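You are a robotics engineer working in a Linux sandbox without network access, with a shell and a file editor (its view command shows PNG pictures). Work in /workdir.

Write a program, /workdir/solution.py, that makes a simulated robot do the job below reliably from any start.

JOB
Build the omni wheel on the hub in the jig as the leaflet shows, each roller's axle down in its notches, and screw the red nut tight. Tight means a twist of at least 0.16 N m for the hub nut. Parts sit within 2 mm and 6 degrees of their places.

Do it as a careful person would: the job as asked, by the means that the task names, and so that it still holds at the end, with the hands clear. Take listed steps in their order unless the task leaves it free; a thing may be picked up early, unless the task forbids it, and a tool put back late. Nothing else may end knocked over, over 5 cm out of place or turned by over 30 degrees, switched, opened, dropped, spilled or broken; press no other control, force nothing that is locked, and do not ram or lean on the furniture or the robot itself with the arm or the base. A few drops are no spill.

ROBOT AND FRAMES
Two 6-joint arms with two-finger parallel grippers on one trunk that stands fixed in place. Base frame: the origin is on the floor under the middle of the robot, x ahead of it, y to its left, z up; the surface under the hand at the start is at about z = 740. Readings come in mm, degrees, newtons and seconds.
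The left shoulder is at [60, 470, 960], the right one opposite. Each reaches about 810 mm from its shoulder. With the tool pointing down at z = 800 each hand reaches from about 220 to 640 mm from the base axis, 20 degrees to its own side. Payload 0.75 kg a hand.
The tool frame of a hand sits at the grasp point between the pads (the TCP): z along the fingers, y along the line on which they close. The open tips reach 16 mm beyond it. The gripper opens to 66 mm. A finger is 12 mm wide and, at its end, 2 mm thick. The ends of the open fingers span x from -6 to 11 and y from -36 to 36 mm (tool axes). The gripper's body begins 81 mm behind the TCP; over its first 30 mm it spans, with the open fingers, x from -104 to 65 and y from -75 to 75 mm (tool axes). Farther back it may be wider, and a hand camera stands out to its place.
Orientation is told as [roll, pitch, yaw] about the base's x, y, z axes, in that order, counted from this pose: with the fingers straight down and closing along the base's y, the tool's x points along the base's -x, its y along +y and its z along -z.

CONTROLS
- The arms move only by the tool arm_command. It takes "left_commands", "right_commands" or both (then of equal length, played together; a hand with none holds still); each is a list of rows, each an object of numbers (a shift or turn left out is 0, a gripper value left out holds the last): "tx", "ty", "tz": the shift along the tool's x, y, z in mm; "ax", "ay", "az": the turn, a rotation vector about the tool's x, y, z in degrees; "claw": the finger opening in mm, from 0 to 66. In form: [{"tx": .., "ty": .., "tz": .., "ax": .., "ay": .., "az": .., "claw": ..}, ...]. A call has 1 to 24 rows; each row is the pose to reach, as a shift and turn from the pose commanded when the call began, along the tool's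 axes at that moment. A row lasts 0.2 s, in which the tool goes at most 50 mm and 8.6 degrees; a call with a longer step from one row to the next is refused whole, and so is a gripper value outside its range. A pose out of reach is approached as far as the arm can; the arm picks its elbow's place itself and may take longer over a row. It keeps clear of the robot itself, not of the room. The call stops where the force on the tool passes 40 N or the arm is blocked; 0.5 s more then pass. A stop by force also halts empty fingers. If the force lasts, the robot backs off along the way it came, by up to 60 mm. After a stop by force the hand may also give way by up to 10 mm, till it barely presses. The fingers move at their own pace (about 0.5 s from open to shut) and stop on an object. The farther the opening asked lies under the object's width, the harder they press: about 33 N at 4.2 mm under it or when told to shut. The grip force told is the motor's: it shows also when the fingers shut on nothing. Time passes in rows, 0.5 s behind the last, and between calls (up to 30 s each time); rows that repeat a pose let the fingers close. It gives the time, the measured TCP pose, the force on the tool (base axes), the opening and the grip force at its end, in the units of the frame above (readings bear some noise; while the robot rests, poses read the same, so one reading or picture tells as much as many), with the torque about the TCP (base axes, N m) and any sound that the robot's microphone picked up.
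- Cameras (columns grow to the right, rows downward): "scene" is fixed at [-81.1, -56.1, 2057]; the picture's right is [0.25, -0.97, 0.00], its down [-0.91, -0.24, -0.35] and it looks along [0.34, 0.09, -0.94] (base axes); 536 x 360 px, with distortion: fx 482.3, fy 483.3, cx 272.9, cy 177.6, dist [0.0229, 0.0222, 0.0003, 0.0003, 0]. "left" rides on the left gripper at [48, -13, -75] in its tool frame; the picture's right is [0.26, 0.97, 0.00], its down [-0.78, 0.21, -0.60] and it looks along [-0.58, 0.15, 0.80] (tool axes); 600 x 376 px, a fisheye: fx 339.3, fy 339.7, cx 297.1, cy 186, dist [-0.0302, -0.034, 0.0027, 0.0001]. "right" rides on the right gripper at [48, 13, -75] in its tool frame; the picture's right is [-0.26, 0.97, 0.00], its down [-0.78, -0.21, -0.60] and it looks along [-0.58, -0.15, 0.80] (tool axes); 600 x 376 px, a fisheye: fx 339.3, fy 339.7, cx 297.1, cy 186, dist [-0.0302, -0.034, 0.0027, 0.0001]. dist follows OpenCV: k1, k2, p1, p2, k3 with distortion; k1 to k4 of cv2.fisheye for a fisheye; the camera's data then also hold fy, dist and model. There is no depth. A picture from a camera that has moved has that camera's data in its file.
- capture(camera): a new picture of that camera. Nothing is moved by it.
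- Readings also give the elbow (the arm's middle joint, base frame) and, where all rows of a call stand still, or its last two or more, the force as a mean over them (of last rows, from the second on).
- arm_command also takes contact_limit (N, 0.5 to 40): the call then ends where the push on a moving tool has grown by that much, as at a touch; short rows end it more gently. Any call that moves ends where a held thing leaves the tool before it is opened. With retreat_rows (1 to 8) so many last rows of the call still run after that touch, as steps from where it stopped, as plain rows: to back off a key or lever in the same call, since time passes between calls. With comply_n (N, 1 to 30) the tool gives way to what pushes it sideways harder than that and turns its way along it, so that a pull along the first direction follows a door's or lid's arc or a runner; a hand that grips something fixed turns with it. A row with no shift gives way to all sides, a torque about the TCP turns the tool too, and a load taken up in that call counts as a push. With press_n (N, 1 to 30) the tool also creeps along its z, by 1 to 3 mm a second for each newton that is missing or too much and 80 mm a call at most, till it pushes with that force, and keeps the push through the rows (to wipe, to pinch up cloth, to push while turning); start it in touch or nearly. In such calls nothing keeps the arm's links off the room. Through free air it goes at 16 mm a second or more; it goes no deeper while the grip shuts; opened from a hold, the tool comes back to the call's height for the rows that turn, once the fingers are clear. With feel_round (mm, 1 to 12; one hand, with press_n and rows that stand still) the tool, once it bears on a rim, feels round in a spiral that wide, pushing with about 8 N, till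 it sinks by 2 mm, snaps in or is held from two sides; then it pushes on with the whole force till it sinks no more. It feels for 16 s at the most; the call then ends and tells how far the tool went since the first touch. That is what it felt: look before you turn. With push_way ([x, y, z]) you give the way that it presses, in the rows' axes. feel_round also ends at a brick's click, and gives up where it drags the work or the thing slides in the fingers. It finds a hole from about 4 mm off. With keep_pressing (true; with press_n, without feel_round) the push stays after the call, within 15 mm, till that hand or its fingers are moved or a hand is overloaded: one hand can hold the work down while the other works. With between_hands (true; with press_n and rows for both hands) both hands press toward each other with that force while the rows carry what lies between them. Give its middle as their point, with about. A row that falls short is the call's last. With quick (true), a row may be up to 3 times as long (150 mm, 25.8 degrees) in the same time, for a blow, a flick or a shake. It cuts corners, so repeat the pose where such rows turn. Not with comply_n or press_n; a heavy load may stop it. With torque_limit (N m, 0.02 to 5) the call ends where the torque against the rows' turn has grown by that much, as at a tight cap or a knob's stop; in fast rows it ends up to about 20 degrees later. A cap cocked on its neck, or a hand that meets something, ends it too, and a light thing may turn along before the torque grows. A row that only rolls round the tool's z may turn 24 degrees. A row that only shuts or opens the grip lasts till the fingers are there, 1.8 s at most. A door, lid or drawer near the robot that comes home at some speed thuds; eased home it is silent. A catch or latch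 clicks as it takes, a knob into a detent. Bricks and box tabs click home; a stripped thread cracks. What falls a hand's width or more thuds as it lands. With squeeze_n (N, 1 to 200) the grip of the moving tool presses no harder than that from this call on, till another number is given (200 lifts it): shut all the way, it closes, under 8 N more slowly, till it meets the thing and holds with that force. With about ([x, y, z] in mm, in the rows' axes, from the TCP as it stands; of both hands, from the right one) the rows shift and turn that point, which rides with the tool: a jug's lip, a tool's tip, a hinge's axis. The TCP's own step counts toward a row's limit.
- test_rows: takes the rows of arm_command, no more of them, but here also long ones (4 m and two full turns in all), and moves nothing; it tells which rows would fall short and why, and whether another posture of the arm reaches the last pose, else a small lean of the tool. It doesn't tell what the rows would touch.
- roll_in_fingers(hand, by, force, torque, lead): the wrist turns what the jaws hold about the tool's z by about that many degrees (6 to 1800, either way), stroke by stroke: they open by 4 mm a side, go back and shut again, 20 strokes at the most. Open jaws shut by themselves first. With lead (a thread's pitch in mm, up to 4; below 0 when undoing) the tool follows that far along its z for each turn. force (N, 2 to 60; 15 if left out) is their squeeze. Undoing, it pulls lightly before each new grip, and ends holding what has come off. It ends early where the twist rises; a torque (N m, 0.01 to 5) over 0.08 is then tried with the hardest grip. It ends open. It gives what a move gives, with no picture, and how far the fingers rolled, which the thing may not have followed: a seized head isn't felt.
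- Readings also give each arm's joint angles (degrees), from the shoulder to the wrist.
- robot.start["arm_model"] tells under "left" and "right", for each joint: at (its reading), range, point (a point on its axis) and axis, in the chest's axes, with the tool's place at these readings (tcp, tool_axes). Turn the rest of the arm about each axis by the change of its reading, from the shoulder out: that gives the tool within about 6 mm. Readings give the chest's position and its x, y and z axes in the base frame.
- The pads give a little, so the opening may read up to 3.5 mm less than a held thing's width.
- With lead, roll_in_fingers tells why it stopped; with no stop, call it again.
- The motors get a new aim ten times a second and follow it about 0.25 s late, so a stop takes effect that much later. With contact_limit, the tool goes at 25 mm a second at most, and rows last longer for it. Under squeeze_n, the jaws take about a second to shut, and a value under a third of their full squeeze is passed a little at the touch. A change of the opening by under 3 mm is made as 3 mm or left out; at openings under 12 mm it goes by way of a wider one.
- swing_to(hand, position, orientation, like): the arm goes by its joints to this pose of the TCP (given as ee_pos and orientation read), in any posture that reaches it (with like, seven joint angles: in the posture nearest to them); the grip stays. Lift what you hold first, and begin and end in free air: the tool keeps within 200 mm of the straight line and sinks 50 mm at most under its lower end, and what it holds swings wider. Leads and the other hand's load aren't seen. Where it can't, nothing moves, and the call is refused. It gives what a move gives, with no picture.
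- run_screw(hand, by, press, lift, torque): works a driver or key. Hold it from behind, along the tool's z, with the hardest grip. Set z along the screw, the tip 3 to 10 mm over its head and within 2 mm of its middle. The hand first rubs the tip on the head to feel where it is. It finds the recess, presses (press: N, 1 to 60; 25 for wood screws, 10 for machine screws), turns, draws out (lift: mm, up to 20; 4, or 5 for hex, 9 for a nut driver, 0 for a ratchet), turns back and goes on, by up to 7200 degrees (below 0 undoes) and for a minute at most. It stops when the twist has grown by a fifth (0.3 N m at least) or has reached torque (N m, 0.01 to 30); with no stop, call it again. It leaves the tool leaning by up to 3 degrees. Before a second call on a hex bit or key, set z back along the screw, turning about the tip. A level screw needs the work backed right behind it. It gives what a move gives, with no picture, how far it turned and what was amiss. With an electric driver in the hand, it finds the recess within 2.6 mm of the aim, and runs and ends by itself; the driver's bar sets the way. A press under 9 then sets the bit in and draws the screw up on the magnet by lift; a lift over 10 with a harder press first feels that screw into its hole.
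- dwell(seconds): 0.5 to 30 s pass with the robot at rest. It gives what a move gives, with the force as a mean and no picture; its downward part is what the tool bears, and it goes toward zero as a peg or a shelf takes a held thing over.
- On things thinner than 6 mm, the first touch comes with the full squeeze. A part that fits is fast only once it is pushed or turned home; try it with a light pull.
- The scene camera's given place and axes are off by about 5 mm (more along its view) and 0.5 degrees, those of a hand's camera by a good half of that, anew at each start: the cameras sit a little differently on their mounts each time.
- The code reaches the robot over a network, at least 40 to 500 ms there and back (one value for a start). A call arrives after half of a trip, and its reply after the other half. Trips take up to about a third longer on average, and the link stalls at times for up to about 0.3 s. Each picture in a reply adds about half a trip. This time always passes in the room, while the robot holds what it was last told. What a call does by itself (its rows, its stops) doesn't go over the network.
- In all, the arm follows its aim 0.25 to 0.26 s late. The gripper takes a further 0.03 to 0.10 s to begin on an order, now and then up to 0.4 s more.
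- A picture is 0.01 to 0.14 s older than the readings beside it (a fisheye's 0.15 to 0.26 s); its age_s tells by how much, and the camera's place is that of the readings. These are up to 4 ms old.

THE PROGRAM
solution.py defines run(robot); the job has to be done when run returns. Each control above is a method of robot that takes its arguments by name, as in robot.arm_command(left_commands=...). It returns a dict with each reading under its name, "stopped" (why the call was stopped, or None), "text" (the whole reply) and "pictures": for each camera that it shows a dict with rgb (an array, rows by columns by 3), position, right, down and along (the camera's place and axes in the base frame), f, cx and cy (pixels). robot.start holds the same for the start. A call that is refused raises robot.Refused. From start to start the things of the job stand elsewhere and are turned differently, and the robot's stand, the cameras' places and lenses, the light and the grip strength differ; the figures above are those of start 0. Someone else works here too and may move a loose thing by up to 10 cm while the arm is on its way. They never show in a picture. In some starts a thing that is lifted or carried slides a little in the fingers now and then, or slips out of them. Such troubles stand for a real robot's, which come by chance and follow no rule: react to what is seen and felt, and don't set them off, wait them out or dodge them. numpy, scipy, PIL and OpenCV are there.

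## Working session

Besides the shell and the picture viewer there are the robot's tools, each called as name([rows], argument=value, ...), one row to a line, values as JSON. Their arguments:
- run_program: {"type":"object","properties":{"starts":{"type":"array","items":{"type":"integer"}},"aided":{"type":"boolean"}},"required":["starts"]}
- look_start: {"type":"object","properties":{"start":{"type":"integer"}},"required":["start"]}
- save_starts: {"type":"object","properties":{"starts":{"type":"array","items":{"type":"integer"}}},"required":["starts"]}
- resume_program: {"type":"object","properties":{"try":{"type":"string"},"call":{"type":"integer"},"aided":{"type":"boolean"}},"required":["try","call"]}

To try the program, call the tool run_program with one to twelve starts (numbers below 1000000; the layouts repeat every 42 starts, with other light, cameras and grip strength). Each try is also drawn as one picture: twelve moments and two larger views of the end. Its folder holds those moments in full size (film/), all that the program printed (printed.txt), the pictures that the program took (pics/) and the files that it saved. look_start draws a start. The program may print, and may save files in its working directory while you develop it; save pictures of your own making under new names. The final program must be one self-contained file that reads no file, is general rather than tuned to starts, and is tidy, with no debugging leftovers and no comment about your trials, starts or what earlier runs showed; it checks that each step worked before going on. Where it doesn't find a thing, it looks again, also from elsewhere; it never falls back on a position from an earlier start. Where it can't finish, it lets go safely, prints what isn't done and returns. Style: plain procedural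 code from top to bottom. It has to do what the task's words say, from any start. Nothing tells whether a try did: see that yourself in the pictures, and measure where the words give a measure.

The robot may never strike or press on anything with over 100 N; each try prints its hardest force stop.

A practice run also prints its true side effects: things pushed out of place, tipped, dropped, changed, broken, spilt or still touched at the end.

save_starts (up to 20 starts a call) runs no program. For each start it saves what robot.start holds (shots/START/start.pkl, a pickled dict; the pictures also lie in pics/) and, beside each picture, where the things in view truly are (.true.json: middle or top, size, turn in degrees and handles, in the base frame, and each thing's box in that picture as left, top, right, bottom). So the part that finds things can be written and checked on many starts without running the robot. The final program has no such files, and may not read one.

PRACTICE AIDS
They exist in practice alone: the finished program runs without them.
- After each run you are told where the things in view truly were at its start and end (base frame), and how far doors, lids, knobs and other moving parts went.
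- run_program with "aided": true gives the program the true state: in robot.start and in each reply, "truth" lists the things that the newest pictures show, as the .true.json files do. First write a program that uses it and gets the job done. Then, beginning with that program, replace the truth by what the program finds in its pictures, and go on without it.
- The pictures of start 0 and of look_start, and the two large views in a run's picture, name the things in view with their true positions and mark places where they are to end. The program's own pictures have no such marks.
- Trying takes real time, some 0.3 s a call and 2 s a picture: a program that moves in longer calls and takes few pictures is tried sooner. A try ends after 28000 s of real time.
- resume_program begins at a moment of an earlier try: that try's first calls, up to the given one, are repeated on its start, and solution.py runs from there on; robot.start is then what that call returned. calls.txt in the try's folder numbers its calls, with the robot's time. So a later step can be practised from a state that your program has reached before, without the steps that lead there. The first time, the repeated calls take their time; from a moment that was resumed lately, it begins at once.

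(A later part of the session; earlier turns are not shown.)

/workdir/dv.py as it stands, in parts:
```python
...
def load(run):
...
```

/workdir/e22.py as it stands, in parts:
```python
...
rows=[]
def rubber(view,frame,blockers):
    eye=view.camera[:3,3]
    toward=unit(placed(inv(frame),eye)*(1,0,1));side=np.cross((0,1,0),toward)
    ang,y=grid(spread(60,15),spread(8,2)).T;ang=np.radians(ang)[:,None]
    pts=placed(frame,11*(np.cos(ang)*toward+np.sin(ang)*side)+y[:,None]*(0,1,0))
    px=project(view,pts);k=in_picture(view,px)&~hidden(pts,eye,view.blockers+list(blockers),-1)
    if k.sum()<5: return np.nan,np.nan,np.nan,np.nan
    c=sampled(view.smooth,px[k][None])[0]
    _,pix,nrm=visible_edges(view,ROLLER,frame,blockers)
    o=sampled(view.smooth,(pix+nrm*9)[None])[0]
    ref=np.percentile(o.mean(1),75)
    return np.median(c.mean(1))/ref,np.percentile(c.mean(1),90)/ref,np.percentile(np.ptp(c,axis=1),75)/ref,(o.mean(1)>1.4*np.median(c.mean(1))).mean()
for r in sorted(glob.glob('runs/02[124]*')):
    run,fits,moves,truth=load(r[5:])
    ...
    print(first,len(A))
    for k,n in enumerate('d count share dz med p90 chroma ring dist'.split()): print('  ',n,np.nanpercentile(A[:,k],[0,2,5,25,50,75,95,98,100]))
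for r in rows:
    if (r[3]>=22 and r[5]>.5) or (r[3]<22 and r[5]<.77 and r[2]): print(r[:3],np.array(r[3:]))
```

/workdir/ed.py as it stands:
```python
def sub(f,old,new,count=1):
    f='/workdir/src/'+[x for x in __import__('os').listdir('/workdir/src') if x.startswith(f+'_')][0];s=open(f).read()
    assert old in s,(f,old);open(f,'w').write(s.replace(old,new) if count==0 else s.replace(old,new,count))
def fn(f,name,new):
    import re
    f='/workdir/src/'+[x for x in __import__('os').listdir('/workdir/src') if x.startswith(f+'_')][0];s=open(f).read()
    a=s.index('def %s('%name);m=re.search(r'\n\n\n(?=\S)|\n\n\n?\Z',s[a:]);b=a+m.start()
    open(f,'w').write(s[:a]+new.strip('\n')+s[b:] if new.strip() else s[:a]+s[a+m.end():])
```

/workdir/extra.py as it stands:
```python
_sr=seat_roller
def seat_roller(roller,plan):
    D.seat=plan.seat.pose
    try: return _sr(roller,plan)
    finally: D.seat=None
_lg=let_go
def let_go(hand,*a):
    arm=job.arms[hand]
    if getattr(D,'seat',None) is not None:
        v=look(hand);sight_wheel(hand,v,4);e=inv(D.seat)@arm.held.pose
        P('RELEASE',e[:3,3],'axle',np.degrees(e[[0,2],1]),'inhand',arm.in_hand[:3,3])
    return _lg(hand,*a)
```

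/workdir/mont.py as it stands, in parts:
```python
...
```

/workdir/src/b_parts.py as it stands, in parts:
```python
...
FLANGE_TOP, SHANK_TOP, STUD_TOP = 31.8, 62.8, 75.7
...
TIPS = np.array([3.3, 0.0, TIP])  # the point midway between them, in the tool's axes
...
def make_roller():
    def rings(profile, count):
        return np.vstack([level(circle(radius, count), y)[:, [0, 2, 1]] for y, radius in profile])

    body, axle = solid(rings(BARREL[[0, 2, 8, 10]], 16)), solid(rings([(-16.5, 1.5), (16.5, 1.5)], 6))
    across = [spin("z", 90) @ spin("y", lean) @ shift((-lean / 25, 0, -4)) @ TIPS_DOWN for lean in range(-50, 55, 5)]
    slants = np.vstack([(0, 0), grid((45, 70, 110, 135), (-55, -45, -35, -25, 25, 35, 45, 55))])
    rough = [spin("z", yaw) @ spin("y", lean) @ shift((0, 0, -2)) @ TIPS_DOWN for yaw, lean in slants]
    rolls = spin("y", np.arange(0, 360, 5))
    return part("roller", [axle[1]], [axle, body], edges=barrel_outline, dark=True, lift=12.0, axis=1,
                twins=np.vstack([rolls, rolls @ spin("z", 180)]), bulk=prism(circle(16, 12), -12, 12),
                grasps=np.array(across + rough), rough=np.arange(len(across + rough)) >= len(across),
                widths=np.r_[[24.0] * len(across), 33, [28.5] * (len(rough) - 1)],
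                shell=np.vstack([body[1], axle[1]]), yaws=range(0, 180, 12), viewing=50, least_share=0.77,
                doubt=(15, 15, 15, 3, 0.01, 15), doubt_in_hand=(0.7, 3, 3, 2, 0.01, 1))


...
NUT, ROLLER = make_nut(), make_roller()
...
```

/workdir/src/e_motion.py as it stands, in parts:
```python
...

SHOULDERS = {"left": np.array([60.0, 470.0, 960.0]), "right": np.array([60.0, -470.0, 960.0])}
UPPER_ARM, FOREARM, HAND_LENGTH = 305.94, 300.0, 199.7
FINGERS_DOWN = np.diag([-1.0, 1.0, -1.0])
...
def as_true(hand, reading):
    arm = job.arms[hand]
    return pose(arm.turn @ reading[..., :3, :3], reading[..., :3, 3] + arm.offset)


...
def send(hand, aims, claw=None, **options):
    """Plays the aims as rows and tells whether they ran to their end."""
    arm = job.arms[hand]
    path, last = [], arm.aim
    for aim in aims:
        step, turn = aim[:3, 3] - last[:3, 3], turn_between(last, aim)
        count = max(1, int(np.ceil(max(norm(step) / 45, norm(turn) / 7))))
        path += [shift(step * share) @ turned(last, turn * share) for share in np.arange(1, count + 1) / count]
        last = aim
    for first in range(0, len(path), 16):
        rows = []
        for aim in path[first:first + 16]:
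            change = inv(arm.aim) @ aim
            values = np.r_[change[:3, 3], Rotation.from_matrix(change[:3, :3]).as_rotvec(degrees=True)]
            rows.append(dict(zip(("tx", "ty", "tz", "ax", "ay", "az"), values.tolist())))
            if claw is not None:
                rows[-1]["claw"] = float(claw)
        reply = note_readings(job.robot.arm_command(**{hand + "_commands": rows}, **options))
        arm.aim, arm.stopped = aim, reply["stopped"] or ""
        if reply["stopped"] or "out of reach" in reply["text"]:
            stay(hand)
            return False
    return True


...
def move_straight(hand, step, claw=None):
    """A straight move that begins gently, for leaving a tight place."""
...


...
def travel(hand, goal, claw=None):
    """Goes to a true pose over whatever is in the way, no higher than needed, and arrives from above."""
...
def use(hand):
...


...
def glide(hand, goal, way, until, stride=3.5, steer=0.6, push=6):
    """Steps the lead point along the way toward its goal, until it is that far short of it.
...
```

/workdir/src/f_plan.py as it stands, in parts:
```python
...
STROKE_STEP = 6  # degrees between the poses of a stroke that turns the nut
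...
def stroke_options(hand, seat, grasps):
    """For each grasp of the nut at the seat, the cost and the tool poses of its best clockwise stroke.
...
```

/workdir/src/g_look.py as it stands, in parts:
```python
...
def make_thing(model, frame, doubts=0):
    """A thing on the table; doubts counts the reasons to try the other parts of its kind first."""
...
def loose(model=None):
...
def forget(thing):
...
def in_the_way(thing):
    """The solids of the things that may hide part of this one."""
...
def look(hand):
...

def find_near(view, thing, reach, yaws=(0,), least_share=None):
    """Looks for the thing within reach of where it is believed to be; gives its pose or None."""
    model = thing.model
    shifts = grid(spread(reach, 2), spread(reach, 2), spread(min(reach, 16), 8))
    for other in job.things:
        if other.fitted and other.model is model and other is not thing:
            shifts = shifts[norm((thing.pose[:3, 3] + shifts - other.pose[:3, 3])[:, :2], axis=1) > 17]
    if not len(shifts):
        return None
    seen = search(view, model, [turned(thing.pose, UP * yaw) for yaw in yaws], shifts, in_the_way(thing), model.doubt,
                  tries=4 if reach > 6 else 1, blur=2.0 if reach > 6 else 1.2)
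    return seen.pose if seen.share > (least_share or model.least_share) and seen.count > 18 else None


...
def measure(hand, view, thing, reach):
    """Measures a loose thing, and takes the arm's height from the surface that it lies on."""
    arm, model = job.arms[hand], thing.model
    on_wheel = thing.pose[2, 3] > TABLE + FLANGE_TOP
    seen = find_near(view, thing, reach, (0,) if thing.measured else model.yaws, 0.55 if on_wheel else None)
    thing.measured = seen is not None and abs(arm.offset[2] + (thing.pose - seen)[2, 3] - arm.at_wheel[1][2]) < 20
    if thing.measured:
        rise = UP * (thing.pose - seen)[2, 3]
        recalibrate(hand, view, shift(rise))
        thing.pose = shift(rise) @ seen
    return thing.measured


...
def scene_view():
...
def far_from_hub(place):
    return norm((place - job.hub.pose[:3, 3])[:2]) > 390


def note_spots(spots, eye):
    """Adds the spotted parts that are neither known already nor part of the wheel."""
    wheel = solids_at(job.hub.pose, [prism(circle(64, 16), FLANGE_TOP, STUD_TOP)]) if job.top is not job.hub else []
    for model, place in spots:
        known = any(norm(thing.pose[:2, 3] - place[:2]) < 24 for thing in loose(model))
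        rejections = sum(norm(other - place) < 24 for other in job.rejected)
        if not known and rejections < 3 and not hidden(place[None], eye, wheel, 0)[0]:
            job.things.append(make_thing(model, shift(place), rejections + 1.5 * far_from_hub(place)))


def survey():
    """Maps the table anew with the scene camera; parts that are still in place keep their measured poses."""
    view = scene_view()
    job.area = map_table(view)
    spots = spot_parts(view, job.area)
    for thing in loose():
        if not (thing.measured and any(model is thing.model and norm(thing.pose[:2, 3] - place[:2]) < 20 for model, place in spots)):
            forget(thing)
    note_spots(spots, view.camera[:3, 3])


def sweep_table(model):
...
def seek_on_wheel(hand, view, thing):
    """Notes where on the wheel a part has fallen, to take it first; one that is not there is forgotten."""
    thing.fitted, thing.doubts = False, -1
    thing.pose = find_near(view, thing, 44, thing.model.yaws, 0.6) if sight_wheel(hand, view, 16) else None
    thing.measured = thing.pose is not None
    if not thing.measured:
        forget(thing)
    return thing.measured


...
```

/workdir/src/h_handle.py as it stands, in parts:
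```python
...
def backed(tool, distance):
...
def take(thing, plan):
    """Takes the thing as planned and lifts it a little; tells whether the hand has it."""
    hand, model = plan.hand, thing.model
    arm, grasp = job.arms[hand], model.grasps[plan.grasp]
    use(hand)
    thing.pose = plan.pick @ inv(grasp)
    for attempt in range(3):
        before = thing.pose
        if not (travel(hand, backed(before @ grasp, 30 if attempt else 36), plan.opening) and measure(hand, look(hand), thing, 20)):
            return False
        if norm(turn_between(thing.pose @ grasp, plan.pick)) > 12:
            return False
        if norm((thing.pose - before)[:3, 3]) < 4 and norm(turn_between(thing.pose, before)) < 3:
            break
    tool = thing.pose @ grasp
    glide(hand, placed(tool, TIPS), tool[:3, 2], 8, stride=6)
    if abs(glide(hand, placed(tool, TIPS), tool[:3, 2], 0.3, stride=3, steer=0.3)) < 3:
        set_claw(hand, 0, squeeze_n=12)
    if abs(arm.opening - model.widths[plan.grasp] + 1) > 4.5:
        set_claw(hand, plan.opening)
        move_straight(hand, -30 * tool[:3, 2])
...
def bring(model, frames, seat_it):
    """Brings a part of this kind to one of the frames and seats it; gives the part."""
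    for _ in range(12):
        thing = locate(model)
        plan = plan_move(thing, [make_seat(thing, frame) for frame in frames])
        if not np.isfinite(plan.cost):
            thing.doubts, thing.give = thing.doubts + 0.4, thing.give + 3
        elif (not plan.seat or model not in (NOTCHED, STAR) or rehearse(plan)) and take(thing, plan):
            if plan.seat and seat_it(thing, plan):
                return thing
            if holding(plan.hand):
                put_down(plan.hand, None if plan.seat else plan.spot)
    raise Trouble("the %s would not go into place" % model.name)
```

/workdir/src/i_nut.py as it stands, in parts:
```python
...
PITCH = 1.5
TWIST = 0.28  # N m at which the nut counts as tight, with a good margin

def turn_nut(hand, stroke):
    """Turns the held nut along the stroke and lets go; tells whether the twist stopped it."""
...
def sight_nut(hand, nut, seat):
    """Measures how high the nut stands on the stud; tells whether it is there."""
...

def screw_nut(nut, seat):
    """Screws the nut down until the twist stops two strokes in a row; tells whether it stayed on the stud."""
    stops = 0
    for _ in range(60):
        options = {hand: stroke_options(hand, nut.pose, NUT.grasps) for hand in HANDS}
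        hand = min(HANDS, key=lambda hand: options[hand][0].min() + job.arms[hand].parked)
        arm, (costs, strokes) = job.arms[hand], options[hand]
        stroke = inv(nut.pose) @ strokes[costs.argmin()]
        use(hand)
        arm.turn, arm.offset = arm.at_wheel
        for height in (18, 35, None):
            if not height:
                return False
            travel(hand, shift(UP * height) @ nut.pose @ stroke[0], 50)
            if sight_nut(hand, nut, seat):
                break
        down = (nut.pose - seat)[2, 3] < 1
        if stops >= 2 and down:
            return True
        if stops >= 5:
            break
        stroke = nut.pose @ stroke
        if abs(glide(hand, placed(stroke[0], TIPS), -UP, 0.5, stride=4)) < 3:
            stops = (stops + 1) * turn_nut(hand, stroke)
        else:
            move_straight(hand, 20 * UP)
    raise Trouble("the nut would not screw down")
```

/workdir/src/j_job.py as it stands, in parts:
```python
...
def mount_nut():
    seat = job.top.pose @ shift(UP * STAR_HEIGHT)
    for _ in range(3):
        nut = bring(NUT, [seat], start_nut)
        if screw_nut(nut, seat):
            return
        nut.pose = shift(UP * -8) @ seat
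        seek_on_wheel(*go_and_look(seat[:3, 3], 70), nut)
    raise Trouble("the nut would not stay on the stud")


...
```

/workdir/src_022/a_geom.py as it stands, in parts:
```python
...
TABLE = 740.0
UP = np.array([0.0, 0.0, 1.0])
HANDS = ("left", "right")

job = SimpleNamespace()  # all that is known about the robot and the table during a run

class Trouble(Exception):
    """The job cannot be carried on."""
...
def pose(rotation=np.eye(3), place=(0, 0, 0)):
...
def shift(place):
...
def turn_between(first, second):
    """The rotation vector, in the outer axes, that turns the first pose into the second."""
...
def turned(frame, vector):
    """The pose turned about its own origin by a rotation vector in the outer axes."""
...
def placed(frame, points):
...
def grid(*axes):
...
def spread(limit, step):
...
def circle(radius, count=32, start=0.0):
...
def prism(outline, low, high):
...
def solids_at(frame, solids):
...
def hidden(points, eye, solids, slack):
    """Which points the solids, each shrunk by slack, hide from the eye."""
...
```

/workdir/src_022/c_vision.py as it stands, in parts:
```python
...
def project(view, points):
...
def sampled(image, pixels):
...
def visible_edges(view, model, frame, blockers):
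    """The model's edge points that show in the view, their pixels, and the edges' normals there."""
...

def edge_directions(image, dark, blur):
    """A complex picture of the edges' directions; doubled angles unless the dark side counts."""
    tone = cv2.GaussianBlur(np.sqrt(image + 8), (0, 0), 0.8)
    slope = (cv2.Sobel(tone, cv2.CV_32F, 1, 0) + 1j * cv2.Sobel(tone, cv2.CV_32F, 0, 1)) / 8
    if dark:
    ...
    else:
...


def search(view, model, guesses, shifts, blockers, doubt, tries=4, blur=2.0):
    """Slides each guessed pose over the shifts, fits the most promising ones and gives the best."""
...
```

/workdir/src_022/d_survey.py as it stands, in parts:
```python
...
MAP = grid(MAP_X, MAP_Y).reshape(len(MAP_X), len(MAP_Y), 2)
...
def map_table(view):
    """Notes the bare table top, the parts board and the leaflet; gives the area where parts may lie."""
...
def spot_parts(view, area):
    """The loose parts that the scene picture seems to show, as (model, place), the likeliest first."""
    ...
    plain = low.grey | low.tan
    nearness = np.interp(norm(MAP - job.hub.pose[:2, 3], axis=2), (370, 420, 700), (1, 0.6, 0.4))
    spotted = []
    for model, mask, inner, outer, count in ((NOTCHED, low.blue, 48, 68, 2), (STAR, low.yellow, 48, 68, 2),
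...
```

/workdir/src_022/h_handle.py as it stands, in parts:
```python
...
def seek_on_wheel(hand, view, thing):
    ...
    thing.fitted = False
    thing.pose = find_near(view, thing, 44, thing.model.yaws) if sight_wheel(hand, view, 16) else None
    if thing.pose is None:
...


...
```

```bash
cd /workdir && python3 - <<'EOF'
s=open('e22.py').read()
a=s.index('def rubber');b=s.index('for r in sorted')
s=s[:a]+'''def rubber(view,frame,blockers):
    _,pix,nrm=visible_edges(view,ROLLER,frame,blockers)
    c=project(view,frame[:3,3])
    o=sampled(view.smooth,(pix+nrm*7)[None])[0].mean(1)
    i=sampled(view.smooth,(pix-nrm*7)[None])[0].max(1)
    ref=np.percentile(o,75)
    return (i<0.55*o).mean(),(i<0.65*o).mean(),((i<0.5*ref)&(i<0.75*o)).mean(),((i<0.45*ref)&(i<0.8*o)).mean()
'''+s[b:]
s=s.replace('med p90 chroma ring','a b c d2').replace("r[5]>.5)","r[5]>.6 and max(r[7:11])>.55)").replace("r[5]<.77 and r[2])","min(r[5],r[9])<.75)")
open('e22.py','w').write(s)
EOF
python3 e22.py
```

```text
True 344
   d [0.16 0.49 0.76 1.54 2.47 3.47 6.58 8.6  9.7 ]
   count [24. 41. 50. 60. 62. 62. 63. 64. 64.]
   share [0.39 0.76 0.87 0.97 1.   1.   1.   1.   1.  ]
   dz [-8.87 -3.7  -2.41 -0.61 -0.06  0.47  3.51  5.42 14.16]
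   a [0.6  0.8  0.88 0.98 1.   1.   1.   1.   1.  ]
   b [0.68 0.85 0.92 1.   1.   1.   1.   1.   1.  ]
   c [0.66 0.89 0.94 1.   1.   1.   1.   1.   1.  ]
   d2 [0.65 0.88 0.92 1.   1.   1.   1.   1.   1.  ]
   dist [ 71.27  79.22  92.45 127.47 162.77 215.48 315.   320.97 344.18]
False 20
   d [ 0.98  1.    1.02  1.94  2.65  4.88 12.04 14.12 15.5 ]
   count [15.   18.04 22.6  33.   49.5  61.25 62.   62.   62.  ]
   share [0.7  0.71 0.72 0.97 1.   1.   1.   1.   1.  ]
   dz [-21.16 -18.23 -13.84  -0.43  -0.06   0.78   6.29   8.3    9.65]
   a [0.91 0.92 0.93 0.98 1.   1.   1.   1.   1.  ]
   b [0.91 0.92 0.94 1.   1.   1.   1.   1.   1.  ]
   c [0.91 0.92 0.94 1.   1.   1.   1.   1.   1.  ]
   d2 [0.91 0.92 0.94 1.   1.   1.   1.   1.   1.  ]
   dist [ 84.92  86.94  89.97 120.64 139.27 168.38 191.38 203.09 210.9 ]
('/021_start1', 166, False) [ 2.14 30.    0.7  -3.6   1.    1.    1.    1.   90.24]
('/021_start1', 449, True) [ 9.69 24.    0.39  9.15  0.71  0.76  0.71  0.71 97.4 ]
('/022_start1', 171, False) [ 5.25 29.    0.72  1.69  1.    1.    1.    1.   91.88]
('/022_start1', 448, True) [ 9.7  26.    0.42 14.16  0.6   0.68  0.66  0.65 99.68]
('/022_start4', 443, False) [523.24  36.     0.62  15.85   0.52   0.66   0.41   0.43 382.43]
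('/022_start4', 459, False) [500.79  26.     0.72 -14.71   0.64   0.64   0.67   0.67 353.91]
('/022_start4', 465, False) [492.47  27.     0.69  -7.31   0.64   0.67   0.67   0.67 348.34]
('/022_start4', 497, False) [496.24  38.     0.61 -16.71   0.55   0.55   0.56   0.56 350.77]
('/022_start9', 487, True) [614.24  45.     0.73 -14.4    0.47   0.72   0.53   0.5  527.16]
('/022_start9', 495, True) [615.7   39.     0.63  -7.4    0.69   0.79   0.65   0.61 529.36]
('/022_start9', 509, True) [618.24  38.     0.61   1.99   0.61   0.74   0.69   0.48 534.9 ]
('/022_start9', 514, True) [609.98  38.     0.61  -7.52   0.63   0.71   0.66   0.65 523.57]
('/022_start9', 527, True) [604.47  40.     0.65 -12.17   0.4    0.6    0.47   0.45 519.97]
('/022_start9', 530, True) [603.26  41.     0.66   7.69   0.56   0.69   0.6    0.55 517.43]
('/022_start9', 566, True) [604.89  40.     0.65  -5.89   0.6    0.69   0.58   0.56 519.11]
('/022_start9', 581, True) [602.81  46.     0.74 -11.17   0.6    0.69   0.61   0.53 516.81]
('/022_start9', 584, True) [598.79  38.     0.61  -3.45   0.58   0.61   0.63   0.65 512.26]
('/022_start9', 603, True) [600.84  40.     0.65  -4.42   0.56   0.66   0.58   0.53 516.29]
('/022_start9', 620, True) [603.62  16.     0.84  -1.48   0.5    0.6    0.6    0.3  510.57]
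('/022_start9', 629, True) [623.85  17.     0.77  -9.49   0.59   0.64   0.45   0.32 530.44]
('/024_start9', 427, True) [614.27  49.     0.79 -17.7    0.71   0.76   0.77   0.69 529.02]
('/024_start9', 433, True) [610.18  51.     0.8  -11.43   0.72   0.81   0.73   0.67 524.12]
('/024_start9', 439, True) [614.51  54.     0.87 -14.13   0.71   0.79   0.66   0.66 528.73]
('/024_start9', 445, True) [610.49  40.     0.65 -13.51   0.74   0.94   0.73   0.66 524.06]
('/024_start9', 459, True) [  8.65  47.     0.73  -2.49   0.95   0.97   0.97   0.95 160.07]
('/024_start9', 467, True) [  9.17  43.     0.67   3.12   1.     1.     1.     1.   159.61]
('/024_start9', 475, True) [  5.71  41.     0.64   1.18   0.95   0.95   0.95   0.95 162.92]
('/024_start9', 487, True) [  3.19  47.     0.73  -2.51   0.95   0.97   0.97   0.97 163.11]
('/024_start9', 499, True) [483.97  38.     0.61  19.17   0.5    0.56   0.34   0.1  421.12]
```

```bash
cd /workdir && cat > /tmp/p2.py <<'EOF'
exec(open('/workdir/ed.py').read())
sub('b','viewing=50, least_share=0.77,','viewing=50, least_share=0.6,')
sub('c','def edge_directions(','''def blackness(view, model, frame, blockers):
    """The share of the model's outline along which the picture is black inside and lighter outside."""
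    _, pixels, normals = visible_edges(view, model, frame, blockers)
    inside, outside = sampled(view.smooth, np.array([pixels - 7 * normals, pixels + 7 * normals]))
    outside = outside.mean(1)
    return (inside.max(1) < np.minimum(0.45 * np.percentile(outside, 75), 0.8 * outside)).mean()


def edge_directions(''')
fn('g','find_near','''def find_near(view, thing, reach, yaws=(0,)):
    """Looks for the thing within reach of where it is believed to be, but not at another's place; gives its pose or None."""
    model, blockers = thing.model, in_the_way(thing)
    shifts = grid(spread(reach, 2), spread(reach, 2), spread(min(reach, 16), 8))
    for other in job.things:
        if other.model is model and other is not thing:
            shifts = shifts[norm((thing.pose[:3, 3] + shifts - other.pose[:3, 3])[:, :2], axis=1) > 17]
    if not len(shifts):
        return None
    seen = search(view, model, [turned(thing.pose, UP * yaw) for yaw in yaws], shifts, blockers, model.doubt,
                  tries=4 if reach > 6 else 1, blur=2.0 if reach > 6 else 1.2)
    if seen.share < model.least_share or seen.count < 19:
        return None
    on_table = thing.pose[2, 3] < TABLE + FLANGE_TOP
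    return None if model.dark and on_table and blackness(view, model, seen.pose, blockers) < 0.78 else seen.pose
''')
sub('g','''    arm, model = job.arms[hand], thing.model
    on_wheel = thing.pose[2, 3] > TABLE + FLANGE_TOP
    seen = find_near(view, thing, reach, (0,) if thing.measured else model.yaws, 0.55 if on_wheel else None)
''','''    arm = job.arms[hand]
    seen = find_near(view, thing, reach, (0,) if thing.measured else thing.model.yaws)
''')
sub('g','arm.at_wheel[1][2]) < 20','arm.at_wheel[1][2]) < 16')
sub('g','thing.model.yaws, 0.6)','thing.model.yaws)')
sub('g','''[:2]) > 390''','''[:2]) > 340''')
fn('g','note_spots','''def behind_wheel(place, eye):
    wheel = solids_at(job.hub.pose, [prism(circle(64, 16), FLANGE_TOP, STUD_TOP)])
    return job.top is not job.hub and hidden(place[None], eye, wheel, 0)[0]


def note_spots(spots, eye):
    """Adds the spotted parts that are neither known already nor part of the wheel."""
    for model, place in spots:
        known = any(norm(thing.pose[:2, 3] - place[:2]) < 22 for thing in loose(model))
        rejections = sum(norm(other - place) < 24 for other in job.rejected)
        if not known and rejections < 3 and not behind_wheel(place, eye):
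            job.things.append(make_thing(model, shift(place), rejections + 1.5 * far_from_hub(place)))
''')
fn('g','survey','''def survey():
    """Maps the table anew with the scene camera; parts that are still in place keep their measured poses."""
    view = scene_view()
    job.area = map_table(view)
    spots, eye = spot_parts(view, job.area), view.camera[:3, 3]
    for thing in loose():
        spotted = any(model is thing.model and norm(thing.pose[:2, 3] - place[:2]) < 20 for model, place in spots)
        if not (thing.measured and (spotted or behind_wheel(thing.pose[:3, 3], eye))):
            forget(thing)
    note_spots(spots, eye)
''')
sub('d','''    nearness = np.interp(norm(MAP - job.hub.pose[:2, 3], axis=2), (370, 420, 700), (1, 0.6, 0.4))
''','''    nearness = np.interp(norm(MAP - job.hub.pose[:2, 3], axis=2), (370, 420, 470, 480), (1, 0.6, 0.5, 0))
    nearness *= np.minimum(*[norm(MAP - shoulder[:2], axis=2) for shoulder in SHOULDERS.values()]) < 810
''')
sub('e','''SHOULDERS = {"left": np.array([60.0, 470.0, 960.0]), "right": np.array([60.0, -470.0, 960.0])}
''','')
sub('a','''HANDS = ("left", "right")
''','''HANDS = ("left", "right")
SHOULDERS = {"left": np.array([60.0, 470.0, 960.0]), "right": np.array([60.0, -470.0, 960.0])}
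''')
sub('h','''        if not (travel(hand, backed(before @ grasp, 30 if attempt else 36), plan.opening) and measure(hand, look(hand), thing, 20)):
            return False
        if norm(turn_between(thing.pose @ grasp, plan.pick)) > 12:
            return False
''','''        if not travel(hand, backed(before @ grasp, 30 if attempt else 36), plan.opening):
            thing.measured, thing.doubts = False, thing.doubts + 1
            return False
        if not measure(hand, look(hand), thing, 20) or norm(turn_between(thing.pose @ grasp, plan.pick)) > 12:
            return False
''')
sub('h','''thing.doubts + 0.4, thing.give + 3
''','''thing.doubts + 0.4, thing.give + 3
            survey()
''')
sub('i','TWIST = 0.28 ','TWIST = 0.24 ')
fn('i','screw_nut','''def screw_nut(nut, seat):
    """Screws the nut down on its seat until the twist stops two strokes in a row; tells whether it stayed on the stud.

    Near the seat the strokes are short, so that fingers that slip on the tight nut stay on it.
    """
    stops, strokes_at_seat = [], 0
    for _ in range(60):
        options = {hand: stroke_options(hand, nut.pose, NUT.grasps) for hand in HANDS}
        hand = min(HANDS, key=lambda hand: options[hand][0].min() + job.arms[hand].parked)
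        arm, (costs, strokes) = job.arms[hand], options[hand]
        stroke = inv(nut.pose) @ strokes[costs.argmin()]
        use(hand)
        arm.turn, arm.offset = arm.at_wheel
        for height in (18, 35, None):
            if not height:
                return False
            travel(hand, shift(UP * height) @ nut.pose @ stroke[0], 50)
            if sight_nut(hand, nut, seat):
                break
        gap = max((nut.pose - seat)[2, 3], 0)
        if gap < 1 and (stops[-2:] == [True, True] or strokes_at_seat > 9):
            return True
        if stops[-5:] == [True] * 5:
            break
        stroke = nut.pose @ stroke[:int((90 + 240 * gap / PITCH * (True not in stops[-3:])) / STROKE_STEP)]
        if abs(glide(hand, placed(stroke[0], TIPS), -UP, 0.5, stride=4)) < 3:
            stops.append(turn_nut(hand, stroke))
            strokes_at_seat += gap < 1
        else:
            move_straight(hand, 20 * UP)
    raise Trouble("the nut would not screw down")
''')
sub('e','''    for first in range(0, len(path), 16):
        rows = []
        for aim in path[first:first + 16]:''','''    for first in range(0, len(path), 24):
        rows = []
        for aim in path[first:first + 24]:''')
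EOF
python3 /tmp/p2.py && grep -n "16)" src_015/e_motion.py | head; python3 - <<'EOF'
import sys
sys.path.insert(0,'/workdir')
from dv import *
for r in sorted(glob.glob('runs/02[124]*')):
    run,fits,moves,truth=load(r[5:])
    pl=None;o=[]
    for F in fits:
        if F['model']=='star plate' and F['doubt'][0]==15: pl=F
        if F['model']=='nut' and F['doubt'][0]==.3 and pl: o.append(F['pose'][2,3]-pl['guess'][2,3]-16)
    if o: print(r,np.round(o[-9:],1))
EOF
```

```text
80:    for first in range(0, len(path), 16):
runs/021_start0 [ 4.7  3.9  3.1  2.3  1.7  0.8  0.1 -0.4 -0.5]
runs/022_start1 [2.2 1.7 1.3 0.6 0.2 0.2 0.2 0.2 0.3]
runs/022_start2 [ 8.3  6.6  4.7  3.7  2.7  1.5  0.3 -0.8 -0.6]
runs/022_start3 [ 3.1  2.6  2.1  1.4  0.9  0.4  0.2 -0.1  0.1]
runs/022_start6 [ 7.5  6.5  5.2  4.1  3.   1.5  0.5 -0.4 -0.6]
runs/024_start16 [-0.2 -0.4 -0.3  0.  -0.2 -0.4 -0.3 -0.5 -0.4]
runs/024_start27 [2.  1.9 1.7 1.2 0.8 0.3 0.1 0.3 0.3]
runs/024_start4 [ 8.3  7.3  5.8  4.9  3.1  2.5  0.9  0.2 -0. ]
```

```bash
cd /workdir && cat > /tmp/p3.py <<'EOF'
exec(open('/workdir/ed.py').read())
sub('i','''        if gap < 1 and (stops[-2:] == [True, True] or strokes_at_seat > 9):
            return True
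        if stops[-5:] == [True] * 5:
            break
''','''        if gap < 1 and (stops[-2:] == [True] * 2 or strokes_at_seat > 9 and any(stops[-5:])):
            return True
        if stops[-5:] == [True] * 5 or strokes_at_seat > 14:
            break
''')
sub('i','the nut would not screw down','the nut would not screw down tight')
EOF
python3 /tmp/p3.py && python3 mk.py 0 13 && python3 -c "import ast;ast.parse(open('solution.py').read())"
```

```text
(no output)
```

run_program(starts=[9,13,17,58], aided=true)

```text
start 9: the program ran to its end; ended at 754 s after 502 calls; force stops 0; side effects: none; picture: runs/025_start9/film.png
truly, at the start (base frame, mm): notched plate middle [376.0, -243.0, 747.0], turned -118.0 degrees; star plate middle [549.0, -228.0, 748.0], turned 18.0 degrees; rubber roller middle [378.0, -89.0, 752.0], turned 143.0 degrees; rubber roller middle [636.0, 30.0, 752.0], turned -84.0 degrees; rubber roller middle [466.0, 68.0, 752.0], turned 88.0 degrees; rubber roller middle [422.0, 267.0, 752.0], turned 147.0 degrees; rubber roller middle [445.0, -128.0, 752.0], turned -3.0 degrees; rubber roller middle [621.0, 3.0, 752.0], turned 24.0 degrees; rubber roller middle [641.0, 267.0, 752.0], turned 129.0 degrees; rubber roller middle [335.0, 131.0, 752.0], turned 56.0 degrees; hub nut middle [399.0, -5.0, 747.0], turned 151.0 degrees; wheel hub middle [490.0, -20.0, 782.0], turned -90.0 degrees; parts board middle [515.0, 144.0, 746.0], turned -91.0 degrees
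truly, at the end (base frame, mm): notched plate middle [490.0, -20.0, 779.0], turned -180.0 degrees; star plate middle [549.0, -228.0, 748.0], turned 18.0 degrees; rubber roller middle [440.0, -20.0, 784.0], turned -180.0 degrees; rubber roller middle [526.0, -55.0, 784.0], turned -45.0 degrees; rubber roller middle [490.0, -69.0, 784.0], turned 90.0 degrees; rubber roller middle [455.0, 16.0, 784.0], turned -45.0 degrees; rubber roller middle [455.0, -55.0, 784.0], turned -135.0 degrees; rubber roller middle [617.0, 0.0, 752.0], turned 21.0 degrees; rubber roller middle [491.0, 30.0, 784.0], turned 90.0 degrees; rubber roller middle [526.0, 15.0, 784.0], turned -134.0 degrees; hub nut middle [399.0, -5.0, 747.0], turned 151.0 degrees; black lead middle [439.0, -570.0, 743.0]; red lead middle [443.0, -465.0, 743.0]
ck 1 call 18 t 44
ck 2 call 69 t 114
ck 3 call 108 t 159
ck 4 call 145 t 204
ck 5 call 183 t 251
ck 6 call 253 t 347
ck 7 call 311 t 415
ck 8 call 384 t 496
ck 9 call 452 t 588
Traceback (most recent call last):
  File "solution.py", line 1673, in dev_run
    try: body(Rob(robot))
         ~~~~^^^^^^^^^^^^
  File "solution.py", line 1693, in body
    steps[k]();checkpoint(k+1)
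    ~~~~~~~~^^
  File "solution.py", line 1539, in mount_roller
    bring(ROLLER, empty, seat_roller)
    ~~~~~^^^^^^^^^^^^^^^^^^^^^^^^^^^^
  File "solution.py", line 1399, in bring
    raise Trouble("the %s would not go into place" % model.name)
<run_path>.Trouble: the roller would not go into place

start 13: the program ran to its end; ended at 196 s after 96 calls; force stops 5, the hardest at 40 N; side effects: none; picture: runs/025_start13/film.png
truly, at the start (base frame, mm): notched plate middle [439.0, -192.0, 747.0], turned 169.0 degrees; star plate middle [599.0, -180.0, 748.0], turned 177.0 degrees; rubber roller middle [501.0, 359.0, 752.0], turned 164.0 degrees; rubber roller middle [581.0, -10.0, 752.0], turned -114.0 degrees; rubber roller middle [632.0, 174.0, 752.0], turned -171.0 degrees; rubber roller middle [351.0, 303.0, 752.0], turned 172.0 degrees; rubber roller middle [426.0, 9.0, 752.0], turned 116.0 degrees; rubber roller middle [446.0, 126.0, 752.0], turned 49.0 degrees; rubber roller middle [571.0, 222.0, 761.0], turned 93.0 degrees; rubber roller middle [644.0, 54.0, 752.0], turned 166.0 degrees; hub nut middle [419.0, 365.0, 747.0], turned -169.0 degrees; wheel hub middle [540.0, 80.0, 782.0], turned -90.0 degrees; parts board middle [530.0, 255.0, 746.0], turned -90.0 degrees; red lead middle [493.0, -365.0, 743.0]
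truly, at the end (base frame, mm): notched plate middle [439.0, -192.0, 747.0], turned 169.0 degrees; star plate middle [599.0, -180.0, 748.0], turned 177.0 degrees; rubber roller middle [501.0, 359.0, 752.0], turned 164.0 degrees; rubber roller middle [581.0, -10.0, 752.0], turned -114.0 degrees; rubber roller middle [632.0, 174.0, 752.0], turned -171.0 degrees; rubber roller middle [351.0, 303.0, 752.0], turned 172.0 degrees; rubber roller middle [426.0, 9.0, 752.0], turned 116.0 degrees; rubber roller middle [446.0, 126.0, 752.0], turned 49.0 degrees; rubber roller middle [571.0, 222.0, 761.0], turned 93.0 degrees; rubber roller middle [644.0, 54.0, 752.0], turned 166.0 degrees; hub nut middle [419.0, 365.0, 747.0], turned -169.0 degrees; wheel hub middle [540.0, 80.0, 782.0], turned -90.0 degrees; parts board middle [530.0, 255.0, 746.0], turned -90.0 degrees; leaflet middle [836.0, 99.0, 873.0], turned -79.0 degrees; red plug middle [587.0, -341.0, 746.0], turned -90.0 degrees
ck 1 call 18 t 45
Traceback (most recent call last):
  File "solution.py", line 1673, in dev_run
    try: body(Rob(robot))
         ~~~~^^^^^^^^^^^^
  File "solution.py", line 1693, in body
    steps[k]();checkpoint(k+1)
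    ~~~~~~~~^^
  File "solution.py", line 1530, in mount_notched_plate
    bring(NOTCHED, [job.hub.pose @ shift(UP * FLANGE_TOP)], seat_plate)
    ~~~~~^^^^^^^^^^^^^^^^^^^^^^^^^^^^^^^^^^^^^^^^^^^^^^^^^^^^^^^^^^^^^^
  File "solution.py", line 1399, in bring
    raise Trouble("the %s would not go into place" % model.name)
<run_path>.Trouble: the notched plate would not go into place

start 17: the program ran to its end; ended at 826 s after 488 calls; force stops 0; side effects: none; picture: runs/025_start17/film.png
truly, at the start (base frame, mm): notched plate middle [385.0, -229.0, 747.0], turned -22.0 degrees; star plate middle [559.0, -179.0, 748.0], turned 54.0 degrees; rubber roller middle [369.0, -59.0, 752.0], turned 14.0 degrees; rubber roller middle [322.0, -94.0, 752.0], turned 3.0 degrees; rubber roller middle [313.0, 147.0, 752.0], turned 111.0 degrees; rubber roller middle [567.0, -5.0, 752.0], turned 157.0 degrees; rubber roller middle [306.0, -14.0, 752.0], turned -94.0 degrees; rubber roller middle [358.0, 12.0, 752.0], turned -100.0 degrees; rubber roller middle [437.0, 57.0, 752.0], turned -157.0 degrees; rubber roller middle [342.0, 199.0, 752.0], turned -11.0 degrees; hub nut middle [312.0, 204.0, 747.0], turned 63.0 degrees; wheel hub middle [490.0, -20.0, 782.0], turned -90.0 degrees; parts board middle [490.0, 183.0, 746.0], turned -101.0 degrees
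truly, at the end (base frame, mm): notched plate middle [490.0, -20.0, 779.0], turned -90.0 degrees; star plate middle [559.0, -179.0, 748.0], turned 54.0 degrees; rubber roller middle [491.0, -70.0, 784.0], turned -90.0 degrees; rubber roller middle [525.0, -55.0, 784.0], turned -45.0 degrees; rubber roller middle [455.0, 15.0, 784.0], turned 135.0 degrees; rubber roller middle [540.0, -19.0, 784.0], turned 180.0 degrees; rubber roller middle [440.0, -20.0, 784.0], turned 1.0 degrees; rubber roller middle [455.0, -55.0, 784.0], turned 45.0 degrees; rubber roller middle [490.0, 30.0, 784.0], turned -90.0 degrees; rubber roller middle [340.0, 199.0, 752.0], turned -11.0 degrees; hub nut middle [312.0, 204.0, 747.0], turned 63.0 degrees; red plug middle [537.0, -441.0, 746.0], turned -90.0 degrees; red plug middle [537.0, -489.0, 746.0], turned -90.0 degrees; red lead middle [443.0, -465.0, 743.0]; black plug middle [537.0, -546.0, 746.0], turned -90.0 degrees; black lead middle [439.0, -570.0, 743.0]
ck 1 call 18 t 46
ck 2 call 92 t 172
ck 3 call 145 t 258
ck 4 call 180 t 298
ck 5 call 225 t 356
ck 6 call 265 t 402
ck 7 call 298 t 438
ck 8 call 331 t 474
ck 9 call 375 t 518
Traceback (most recent call last):
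  File "solution.py", line 1673, in dev_run
    try: body(Rob(robot))
         ~~~~^^^^^^^^^^^^
  File "solution.py", line 1693, in body
    steps[k]();checkpoint(k+1)
    ~~~~~~~~^^
  File "solution.py", line 1539, in mount_roller
    bring(ROLLER, empty, seat_roller)
    ~~~~~^^^^^^^^^^^^^^^^^^^^^^^^^^^^
  File "solution.py", line 1389, in bring
    thing = locate(model)
  File "solution.py", line 1635, in g
    try: r=f(*a,**k)
           ~^^^^^^^^
  File "solution.py", line 1149, in locate
    raise Trouble("no loose %s was found" % model.name)
<run_path>.Trouble: no loose roller was found

start 58: the program ran to its end; ended at 1086 s after 785 calls; force stops 0; side effects: none; picture: runs/025_start58/film.png
truly, at the start (base frame, mm): notched plate middle [378.0, -273.0, 747.0], turned -40.0 degrees; star plate middle [581.0, -194.0, 748.0], turned -81.0 degrees; rubber roller middle [315.0, -2.0, 752.0], turned -35.0 degrees; rubber roller middle [609.0, -4.0, 752.0], turned -26.0 degrees; rubber roller middle [609.0, -76.0, 752.0], turned -58.0 degrees; rubber roller middle [515.0, 45.0, 761.0], turned 5.0 degrees; rubber roller middle [540.0, 211.0, 752.0], turned 0.0 degrees; rubber roller middle [313.0, -64.0, 752.0], turned -13.0 degrees; rubber roller middle [381.0, -13.0, 752.0], turned -157.0 degrees; rubber roller middle [597.0, 214.0, 752.0], turned 136.0 degrees; hub nut middle [447.0, 210.0, 747.0], turned -77.0 degrees; parts board middle [480.0, 105.0, 746.0], turned -90.0 degrees; wheel hub middle [490.0, -70.0, 782.0], turned -90.0 degrees
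truly, at the end (base frame, mm): notched plate middle [490.0, -70.0, 779.0], turned -90.0 degrees; star plate middle [490.0, -70.0, 795.0], turned -90.0 degrees; rubber roller middle [489.0, -120.0, 784.0], turned -91.0 degrees; rubber roller middle [454.0, -105.0, 784.0], turned 45.0 degrees; rubber roller middle [540.0, -71.0, 784.0], turned 0.0 degrees; rubber roller middle [525.0, -35.0, 784.0], turned 44.0 degrees; rubber roller middle [455.0, -34.0, 784.0], turned -45.0 degrees; rubber roller middle [524.0, -106.0, 784.0], turned -45.0 degrees; rubber roller middle [440.0, -69.0, 784.0], turned -180.0 degrees; rubber roller middle [490.0, -20.0, 784.0], turned 90.0 degrees; hub nut middle [490.0, -70.0, 812.0], turned -103.0 degrees; black lead middle [438.0, -620.0, 743.0]; red lead middle [443.0, -515.0, 743.0]; black plug middle [537.0, -596.0, 746.0], turned -90.0 degrees; red plug middle [536.0, -539.0, 746.0], turned -90.0 degrees; black plug middle [537.0, -644.0, 746.0], turned -90.0 degrees
ck 1 call 18 t 45
ck 2 call 89 t 147
ck 3 call 125 t 183
ck 4 call 172 t 239
ck 5 call 242 t 315
ck 6 call 280 t 363
ck 7 call 317 t 416
ck 8 call 379 t 475
ck 9 call 424 t 531
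ck 10 call 480 t 590
ck 11 call 522 t 638
ck 12 call 783 t 1078
ck 13 call 785 t 1086
```

```bash
cd /workdir && python3 rep.py '025*' | cut -c1-700; echo; awk '$1>=17 && $1<=30' runs/025_start9/log.txt | grep -v nudge | cut -c1-150; echo; grep -A60 'checkpoint 9' runs/025_start9/log.txt | grep -v -e nudge -e travel| cut -c1-150; echo; awk '$1>=17 && $1<=45' runs/025_start13/log.txt | grep -v nudge | cut -c1-190
```

```text
025_start13 |1 18:fetch_from 21:fetch_from 34:!!the force on the tool passed its limit at 40 N (the readings 37:take-F 46:!!the force on the tool passed its limit at 40 N (the readings 49:!!the force on the tool passed its limit at 40 N (the readings 52:take-F 61:!!the force on the tool passed its limit at 40 N (the readings 64:!!the force on the tool passed its limit at 40 N (the readings 67:take-F 74:rehearse-F 76:rehearse-F 78:rehearse-F 80:rehearse-F 82:rehearse-F 84:rehearse-F 86:rehearse-F 88:rehearse-F 90:rehearse-F 92:rehearse-F 94:rehearse-F 96:rehearse-F strokes 0
025_start17 |1 18:fetch_from 38:put_down |2 99:take-F 101:examine-F |3 |4 |5 |6 |7 |8 |9 381:take-F 391:take-F 413:take-F 419:examine-F 424:examine-F 428:examine-F 432:examine-F 437:examine-F 442:examine-F 446:examine-F 450:examine-F 454:examine-F 458:examine-F 462:examine-F 464:sweep_tabl 469:examine-F 472:sweep_tabl 480:examine-F 483:sweep_tabl 488:examine-F strokes 0
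025_start58 |1 18:fetch_from 21:fetch_from 37:put_down |2 |3 |4 216:short10.5 |5 |6 |7 354:short12.1 |8 |9 |10 |11 541:put_down |12 |13 strokes 17
025_start9 |1 18:fetch_from 21:fetch_from |2 |3 |4 |5 203:put_down |6 288:short4.4 |7 |8 400:put_down |9 459:examine-F 463:examine-F 467:examine-F 474:examine-F 478:examine-F 482:examine-F 488:examine-F 492:examine-F 496:examine-F strokes 0

  17    44  travel left <[ 181.9  591.6 1010.7] y-133.8 t1.3> err [0.5 0.5 1.4] [ 0.  -0.1 -0. ] j [ 45. -25. 120.  -0.  85.   0.] True
  18    44 === checkpoint 1
  18    44 fetch_from_behind_hub roller[640.  36. 752.]
  18    44  examine roller[640.  36. 752.] 50
  20    52   travel left <[606.9  56.1 804.6] y114.8 t35.0> err [-2.8 -0.1 -2.1] [ 0.2  0.3 -0.2] j [-38.  70.  39.   5.  37.  20.] True
  21    52   fit roller #21 49 0.77 d [ 0.2  2.  -1.8] own [ 2.  -0.4 -1.8] rot [-1.1  0.   2.5]
  21    52   fit roller #21 44 0.96 d [ 0.   1.3 -0.5] own [ 0.5  1.1 -0.5] rot [0.3 0.  1.3]
  21    52  -> True
  21    52 fetch_from_behind_hub roller[626.  11. 752.]
  21    52 locate notched plate
  21    52  examine notched plate[ 374. -242.  740.] 80
  23    60   travel left <[ 181.9  591.6 1010.7] y-133.8 t1.3> err [0.5 0.6 1.2] [ 0.1  0.1 -0.3] j [ 45. -25. 120.   0.  85.   0.] True
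  25    67   travel right <[ 360.2 -250.   834.3] y-150.0 t5.0> err [-0.3 -1.1  0.5] [-0.  0. -0.] j [ 34.  24. 108.   5.  42.   3.] True
  26    67   fit notched plate #26 711 0.93 d [ 4.8  5.5 -2.4] own [ 7.2 -1.4 -2.4] rot [-0.9  0.4  1.2]
  26    67  -> True
  26    67 -> notched plate[ 379. -237.  740.]
  26    67 plan_move notched plate[ 379. -237.  740.] [.] -> plan(right 1.6 g82 <[493.1 -14.4 771.8] y0.8 t0.0>)
  26    67 rehearse plan(right 1.6 g82 <[493.1 -14.4 771.8] y0.8 t0.0>)
  27    73  travel right <[492.6 -14.9 870.8] y-139.2 t15.0> err [-1.2 -1.3 -1.3] [-0.5  0.4 -0.1] j [46. 61. 37.  2. 66.  7.] True
  28    73  fit hub #28 216 0.77 d [-1.2 -0.5 -2.1] own [-1.2 -0.5 -2.1] rot [-0.6  0.5  0.4]
  29    74  travel right <[492.6 -14.9 837.8] y-139.2 t15.0> err [0.8 0.2 2.2] [ 0.2 -0.1 -0.2] j [46. 64. 38.  2. 63.  6.] True
  30    74  fit hub #30 252 0.80 d [ 0.3 -0.3  0.5] own [ 0.3 -0.3  0.5] rot [ 0.  -0.2 -0.3]
  30    74 -> True
  30    74 take notched plate[ 379. -237.  740.] plan(right 1.6 g82 <[493.1 -14.4 771.8] y0.8 t0.0>)

 452   588 === checkpoint 9
 452   588 locate roller
 452   588 -> roller[626.  11. 752.]
 452   588 plan_move roller[626.  11. 752.] [.] -> plan(left inf g0 <[543.1 -13.7 783.3] y0.8 t0.0>)
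 452   588 survey
 455   600 locate roller
 455   600 -> roller[626.  11. 752.]
 455   600 plan_move roller[626.  11. 752.] [.] -> plan(left inf g0 <[543.1 -13.7 783.3] y0.8 t0.0>)
 455   600 survey
 456   600 locate roller
 456   600 -> roller[626.  11. 752.]
 456   600 plan_move roller[626.  11. 752.] [.] -> plan(left inf g0 <[543.1 -13.7 783.3] y0.8 t0.0>)
 456   600 survey
 457   600 locate roller
 457   600  examine roller[688. 324. 752.] 50
 459   615   fit roller #459 28 0.44 d [-24.    1.8  -7. ] own [-24.    1.8  -7. ] rot [-0.1 -0.   0.1]
 459   615  -> False
 459   615  survey
 461   621  examine roller[ 630. -422.  752.] 75
 463   627   fit roller #463 47 0.73 d [-12.7   7.1  36.7] own [-12.7   7.1  36.7] rot [ 0.  -0.   1.6]
 463   627  -> False
 463   627  survey
 465   632  examine roller[ 714. -422.  752.] 50
 467   638   fit roller #467 42 0.66 d [36.8  5.9 -5.9] own [36.8  5.9 -5.9] rot [-0.1  0.  -0. ]
 467   638  -> False
 467   638  survey
 469   644 -> roller[626.  11. 752.]
 469   644 plan_move roller[626.  11. 752.] [.] -> plan(left inf g0 <[543.1 -13.7 783.3] y0.8 t0.0>)
 469   644 survey
 470   644 locate roller
 470   644 -> roller[626.  11. 752.]
 470   644 plan_move roller[626.  11. 752.] [.] -> plan(left inf g0 <[543.1 -13.7 783.3] y0.8 t0.0>)
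 470   644 survey
 471   644 locate roller
 471   644 -> roller[626.  11. 752.]
 471   644 plan_move roller[626.  11. 752.] [.] -> plan(left inf g0 <[543.1 -13.7 783.3] y0.8 t0.0>)
 471   644 survey
 472   644 locate roller
 472   644  examine roller[688. 324. 752.] 50
 474   663   fit roller #474 30 0.48 d [-22.2   1.9 -11. ] own [-22.2   1.9 -11. ] rot [2.  0.  1.9]
 474   663  -> False
 474   663  survey
 476   669  examine roller[ 630. -422.  752.] 75
 478   675   fit roller #478 46 0.72 d [-13.    7.4  38. ] own [-13.    7.4  38. ] rot [0.3 0.  1.8]
 478   675  -> False
 478   675  survey
 480   680  examine roller[ 714. -422.  752.] 50
 482   686   fit roller #482 33 0.53 d [33.5  5.7  1.9] own [33.5  5.7  1.9] rot [-1.4 -0.  -2.2]
 482   686  -> False

  17    45  travel right <[ 164.7 -579.2 1013.1] y137.9 t2.8> err [ 0.3 -1.4  1.3] [-0.3 -0.   0.3] j [-45. -25. 120.  -0.  85.  -0.] True
  18    45 === checkpoint 1
  18    45 fetch_from_behind_hub roller[572.  -8. 752.]
  18    45  examine roller[572.  -8. 752.] 50
  20    53   travel right <[547.6 -31.8 807.7] y-152.2 t30.0> err [-5.  -1.3 -3.6] [-0.6  0.6  0.1] j [40. 66. 44.  5. 42. 10.] True
  21    53   fit roller #21 58 0.94 d [-3.5  2.   1.1] own [0.8 4.  1.1] rot [ 0.1 -0.  -5.9]
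  21    53   fit roller #21 59 0.92 d [-2.6  2.   0. ] own [ 3.  -1.4  0. ] rot [ 0.4 -0.  -4.3]
  21    53  -> True
  21    53 fetch_from_behind_hub roller[631.  58. 752.]
  21    53  take roller[631.  58. 752.] plan(left 10.4 g48 None)
  23    70   travel right <[ 164.7 -579.2 1012. ] y137.9 t2.8> err [ 2.1 -0.2  1.1] [ 0.  -0.3  0. ] j [-45. -25. 120.   0.  85.   0.] True
  25    77   travel left <[609.3  83.6 788. ] y109.3 t46.9> err [-3.1 -0.6 -1.6] [ 0.4  0.4 -0.2] j [-31.  68.  50. -34.  23.  63.] True
  26    77   fit roller #26 59 0.95 d [ -9.4 -13.6  -5.5] own [ 6.5 15.6 -4. ] rot [1.5 0.  0.1]
  27    79   travel left <[603.   67.5 783.5] y109.9 t47.8> err [-1.1  2.  -1.1] [ 0.2  0.2 -0.2] j [-32.  70.  49. -37.  22.  65.] True
  28    79   fit roller #28 60 0.97 d [-0.4  0.1  0.1] own [0.4 0.1 0.2] rot [ 0.6  0.  -0.9]
  32    83   glide left [622.5  43.3 750.7] [ 0.4 -0.6 -0.7] 8 -> 16.1
  34    84    !! arm_command stopped in row 1 (left hand): the force on the tool passed its limit at 40 N (the readings are from after the stop); the commanded pose is now the measured one [
  35    85   glide left [622.5  43.3 750.7] [ 0.4 -0.6 -0.7] 0.3 -> 16.0
  36    86   set_claw left 46.5 -> None
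  37    88   move_straight left [-13.3  17.9  20.1] -> True
  37    88  -> False
  37    88  examine roller[622.  44. 752.] 50
  38    92   travel left <[593.6  70.8 804.8] y-174.3 t35.0> err [ 0.8  1.7 -0.3] [0.1 0.1 0. ] j [-35.  69.  39.  -5.  39. -30.] True
  39    92   fit roller #39 59 0.95 d [ 5.4  6.2 -4.1] own [-2.1 -7.7 -4.6] rot [-4.8  0.1  4.2]
  39    92  -> True
  39    92  take roller[627.  51. 752.] plan(left 11.3 g48 None)
  40   105   travel left <[602.8  73.6 788.5] y112.2 t46.1> err [-2.7 -0.7 -2.5] [ 0.4  0.2 -0.2] j [-34.  68.  51. -20.  19.  47.] True
  41   105   fit roller #41 57 0.92 d [-3.5 -5.7 -1.2] own [ 2.4  6.4 -0.4] rot [ 2.2 -0.  -2.2]
  42   107   travel left <[603.6  66.6 783.9] y110.3 t46.9> err [-3.5 -0.1 -4.6] [ 0.5  0.5 -0.3] j [-34.  70.  48. -29.  21.  56.] True
  43   107   fit roller #43 61 0.98 d [-0.8  0.1  0.1] own [0.7 0.1 0.3] rot [ 1.8  0.  -1.6]
```

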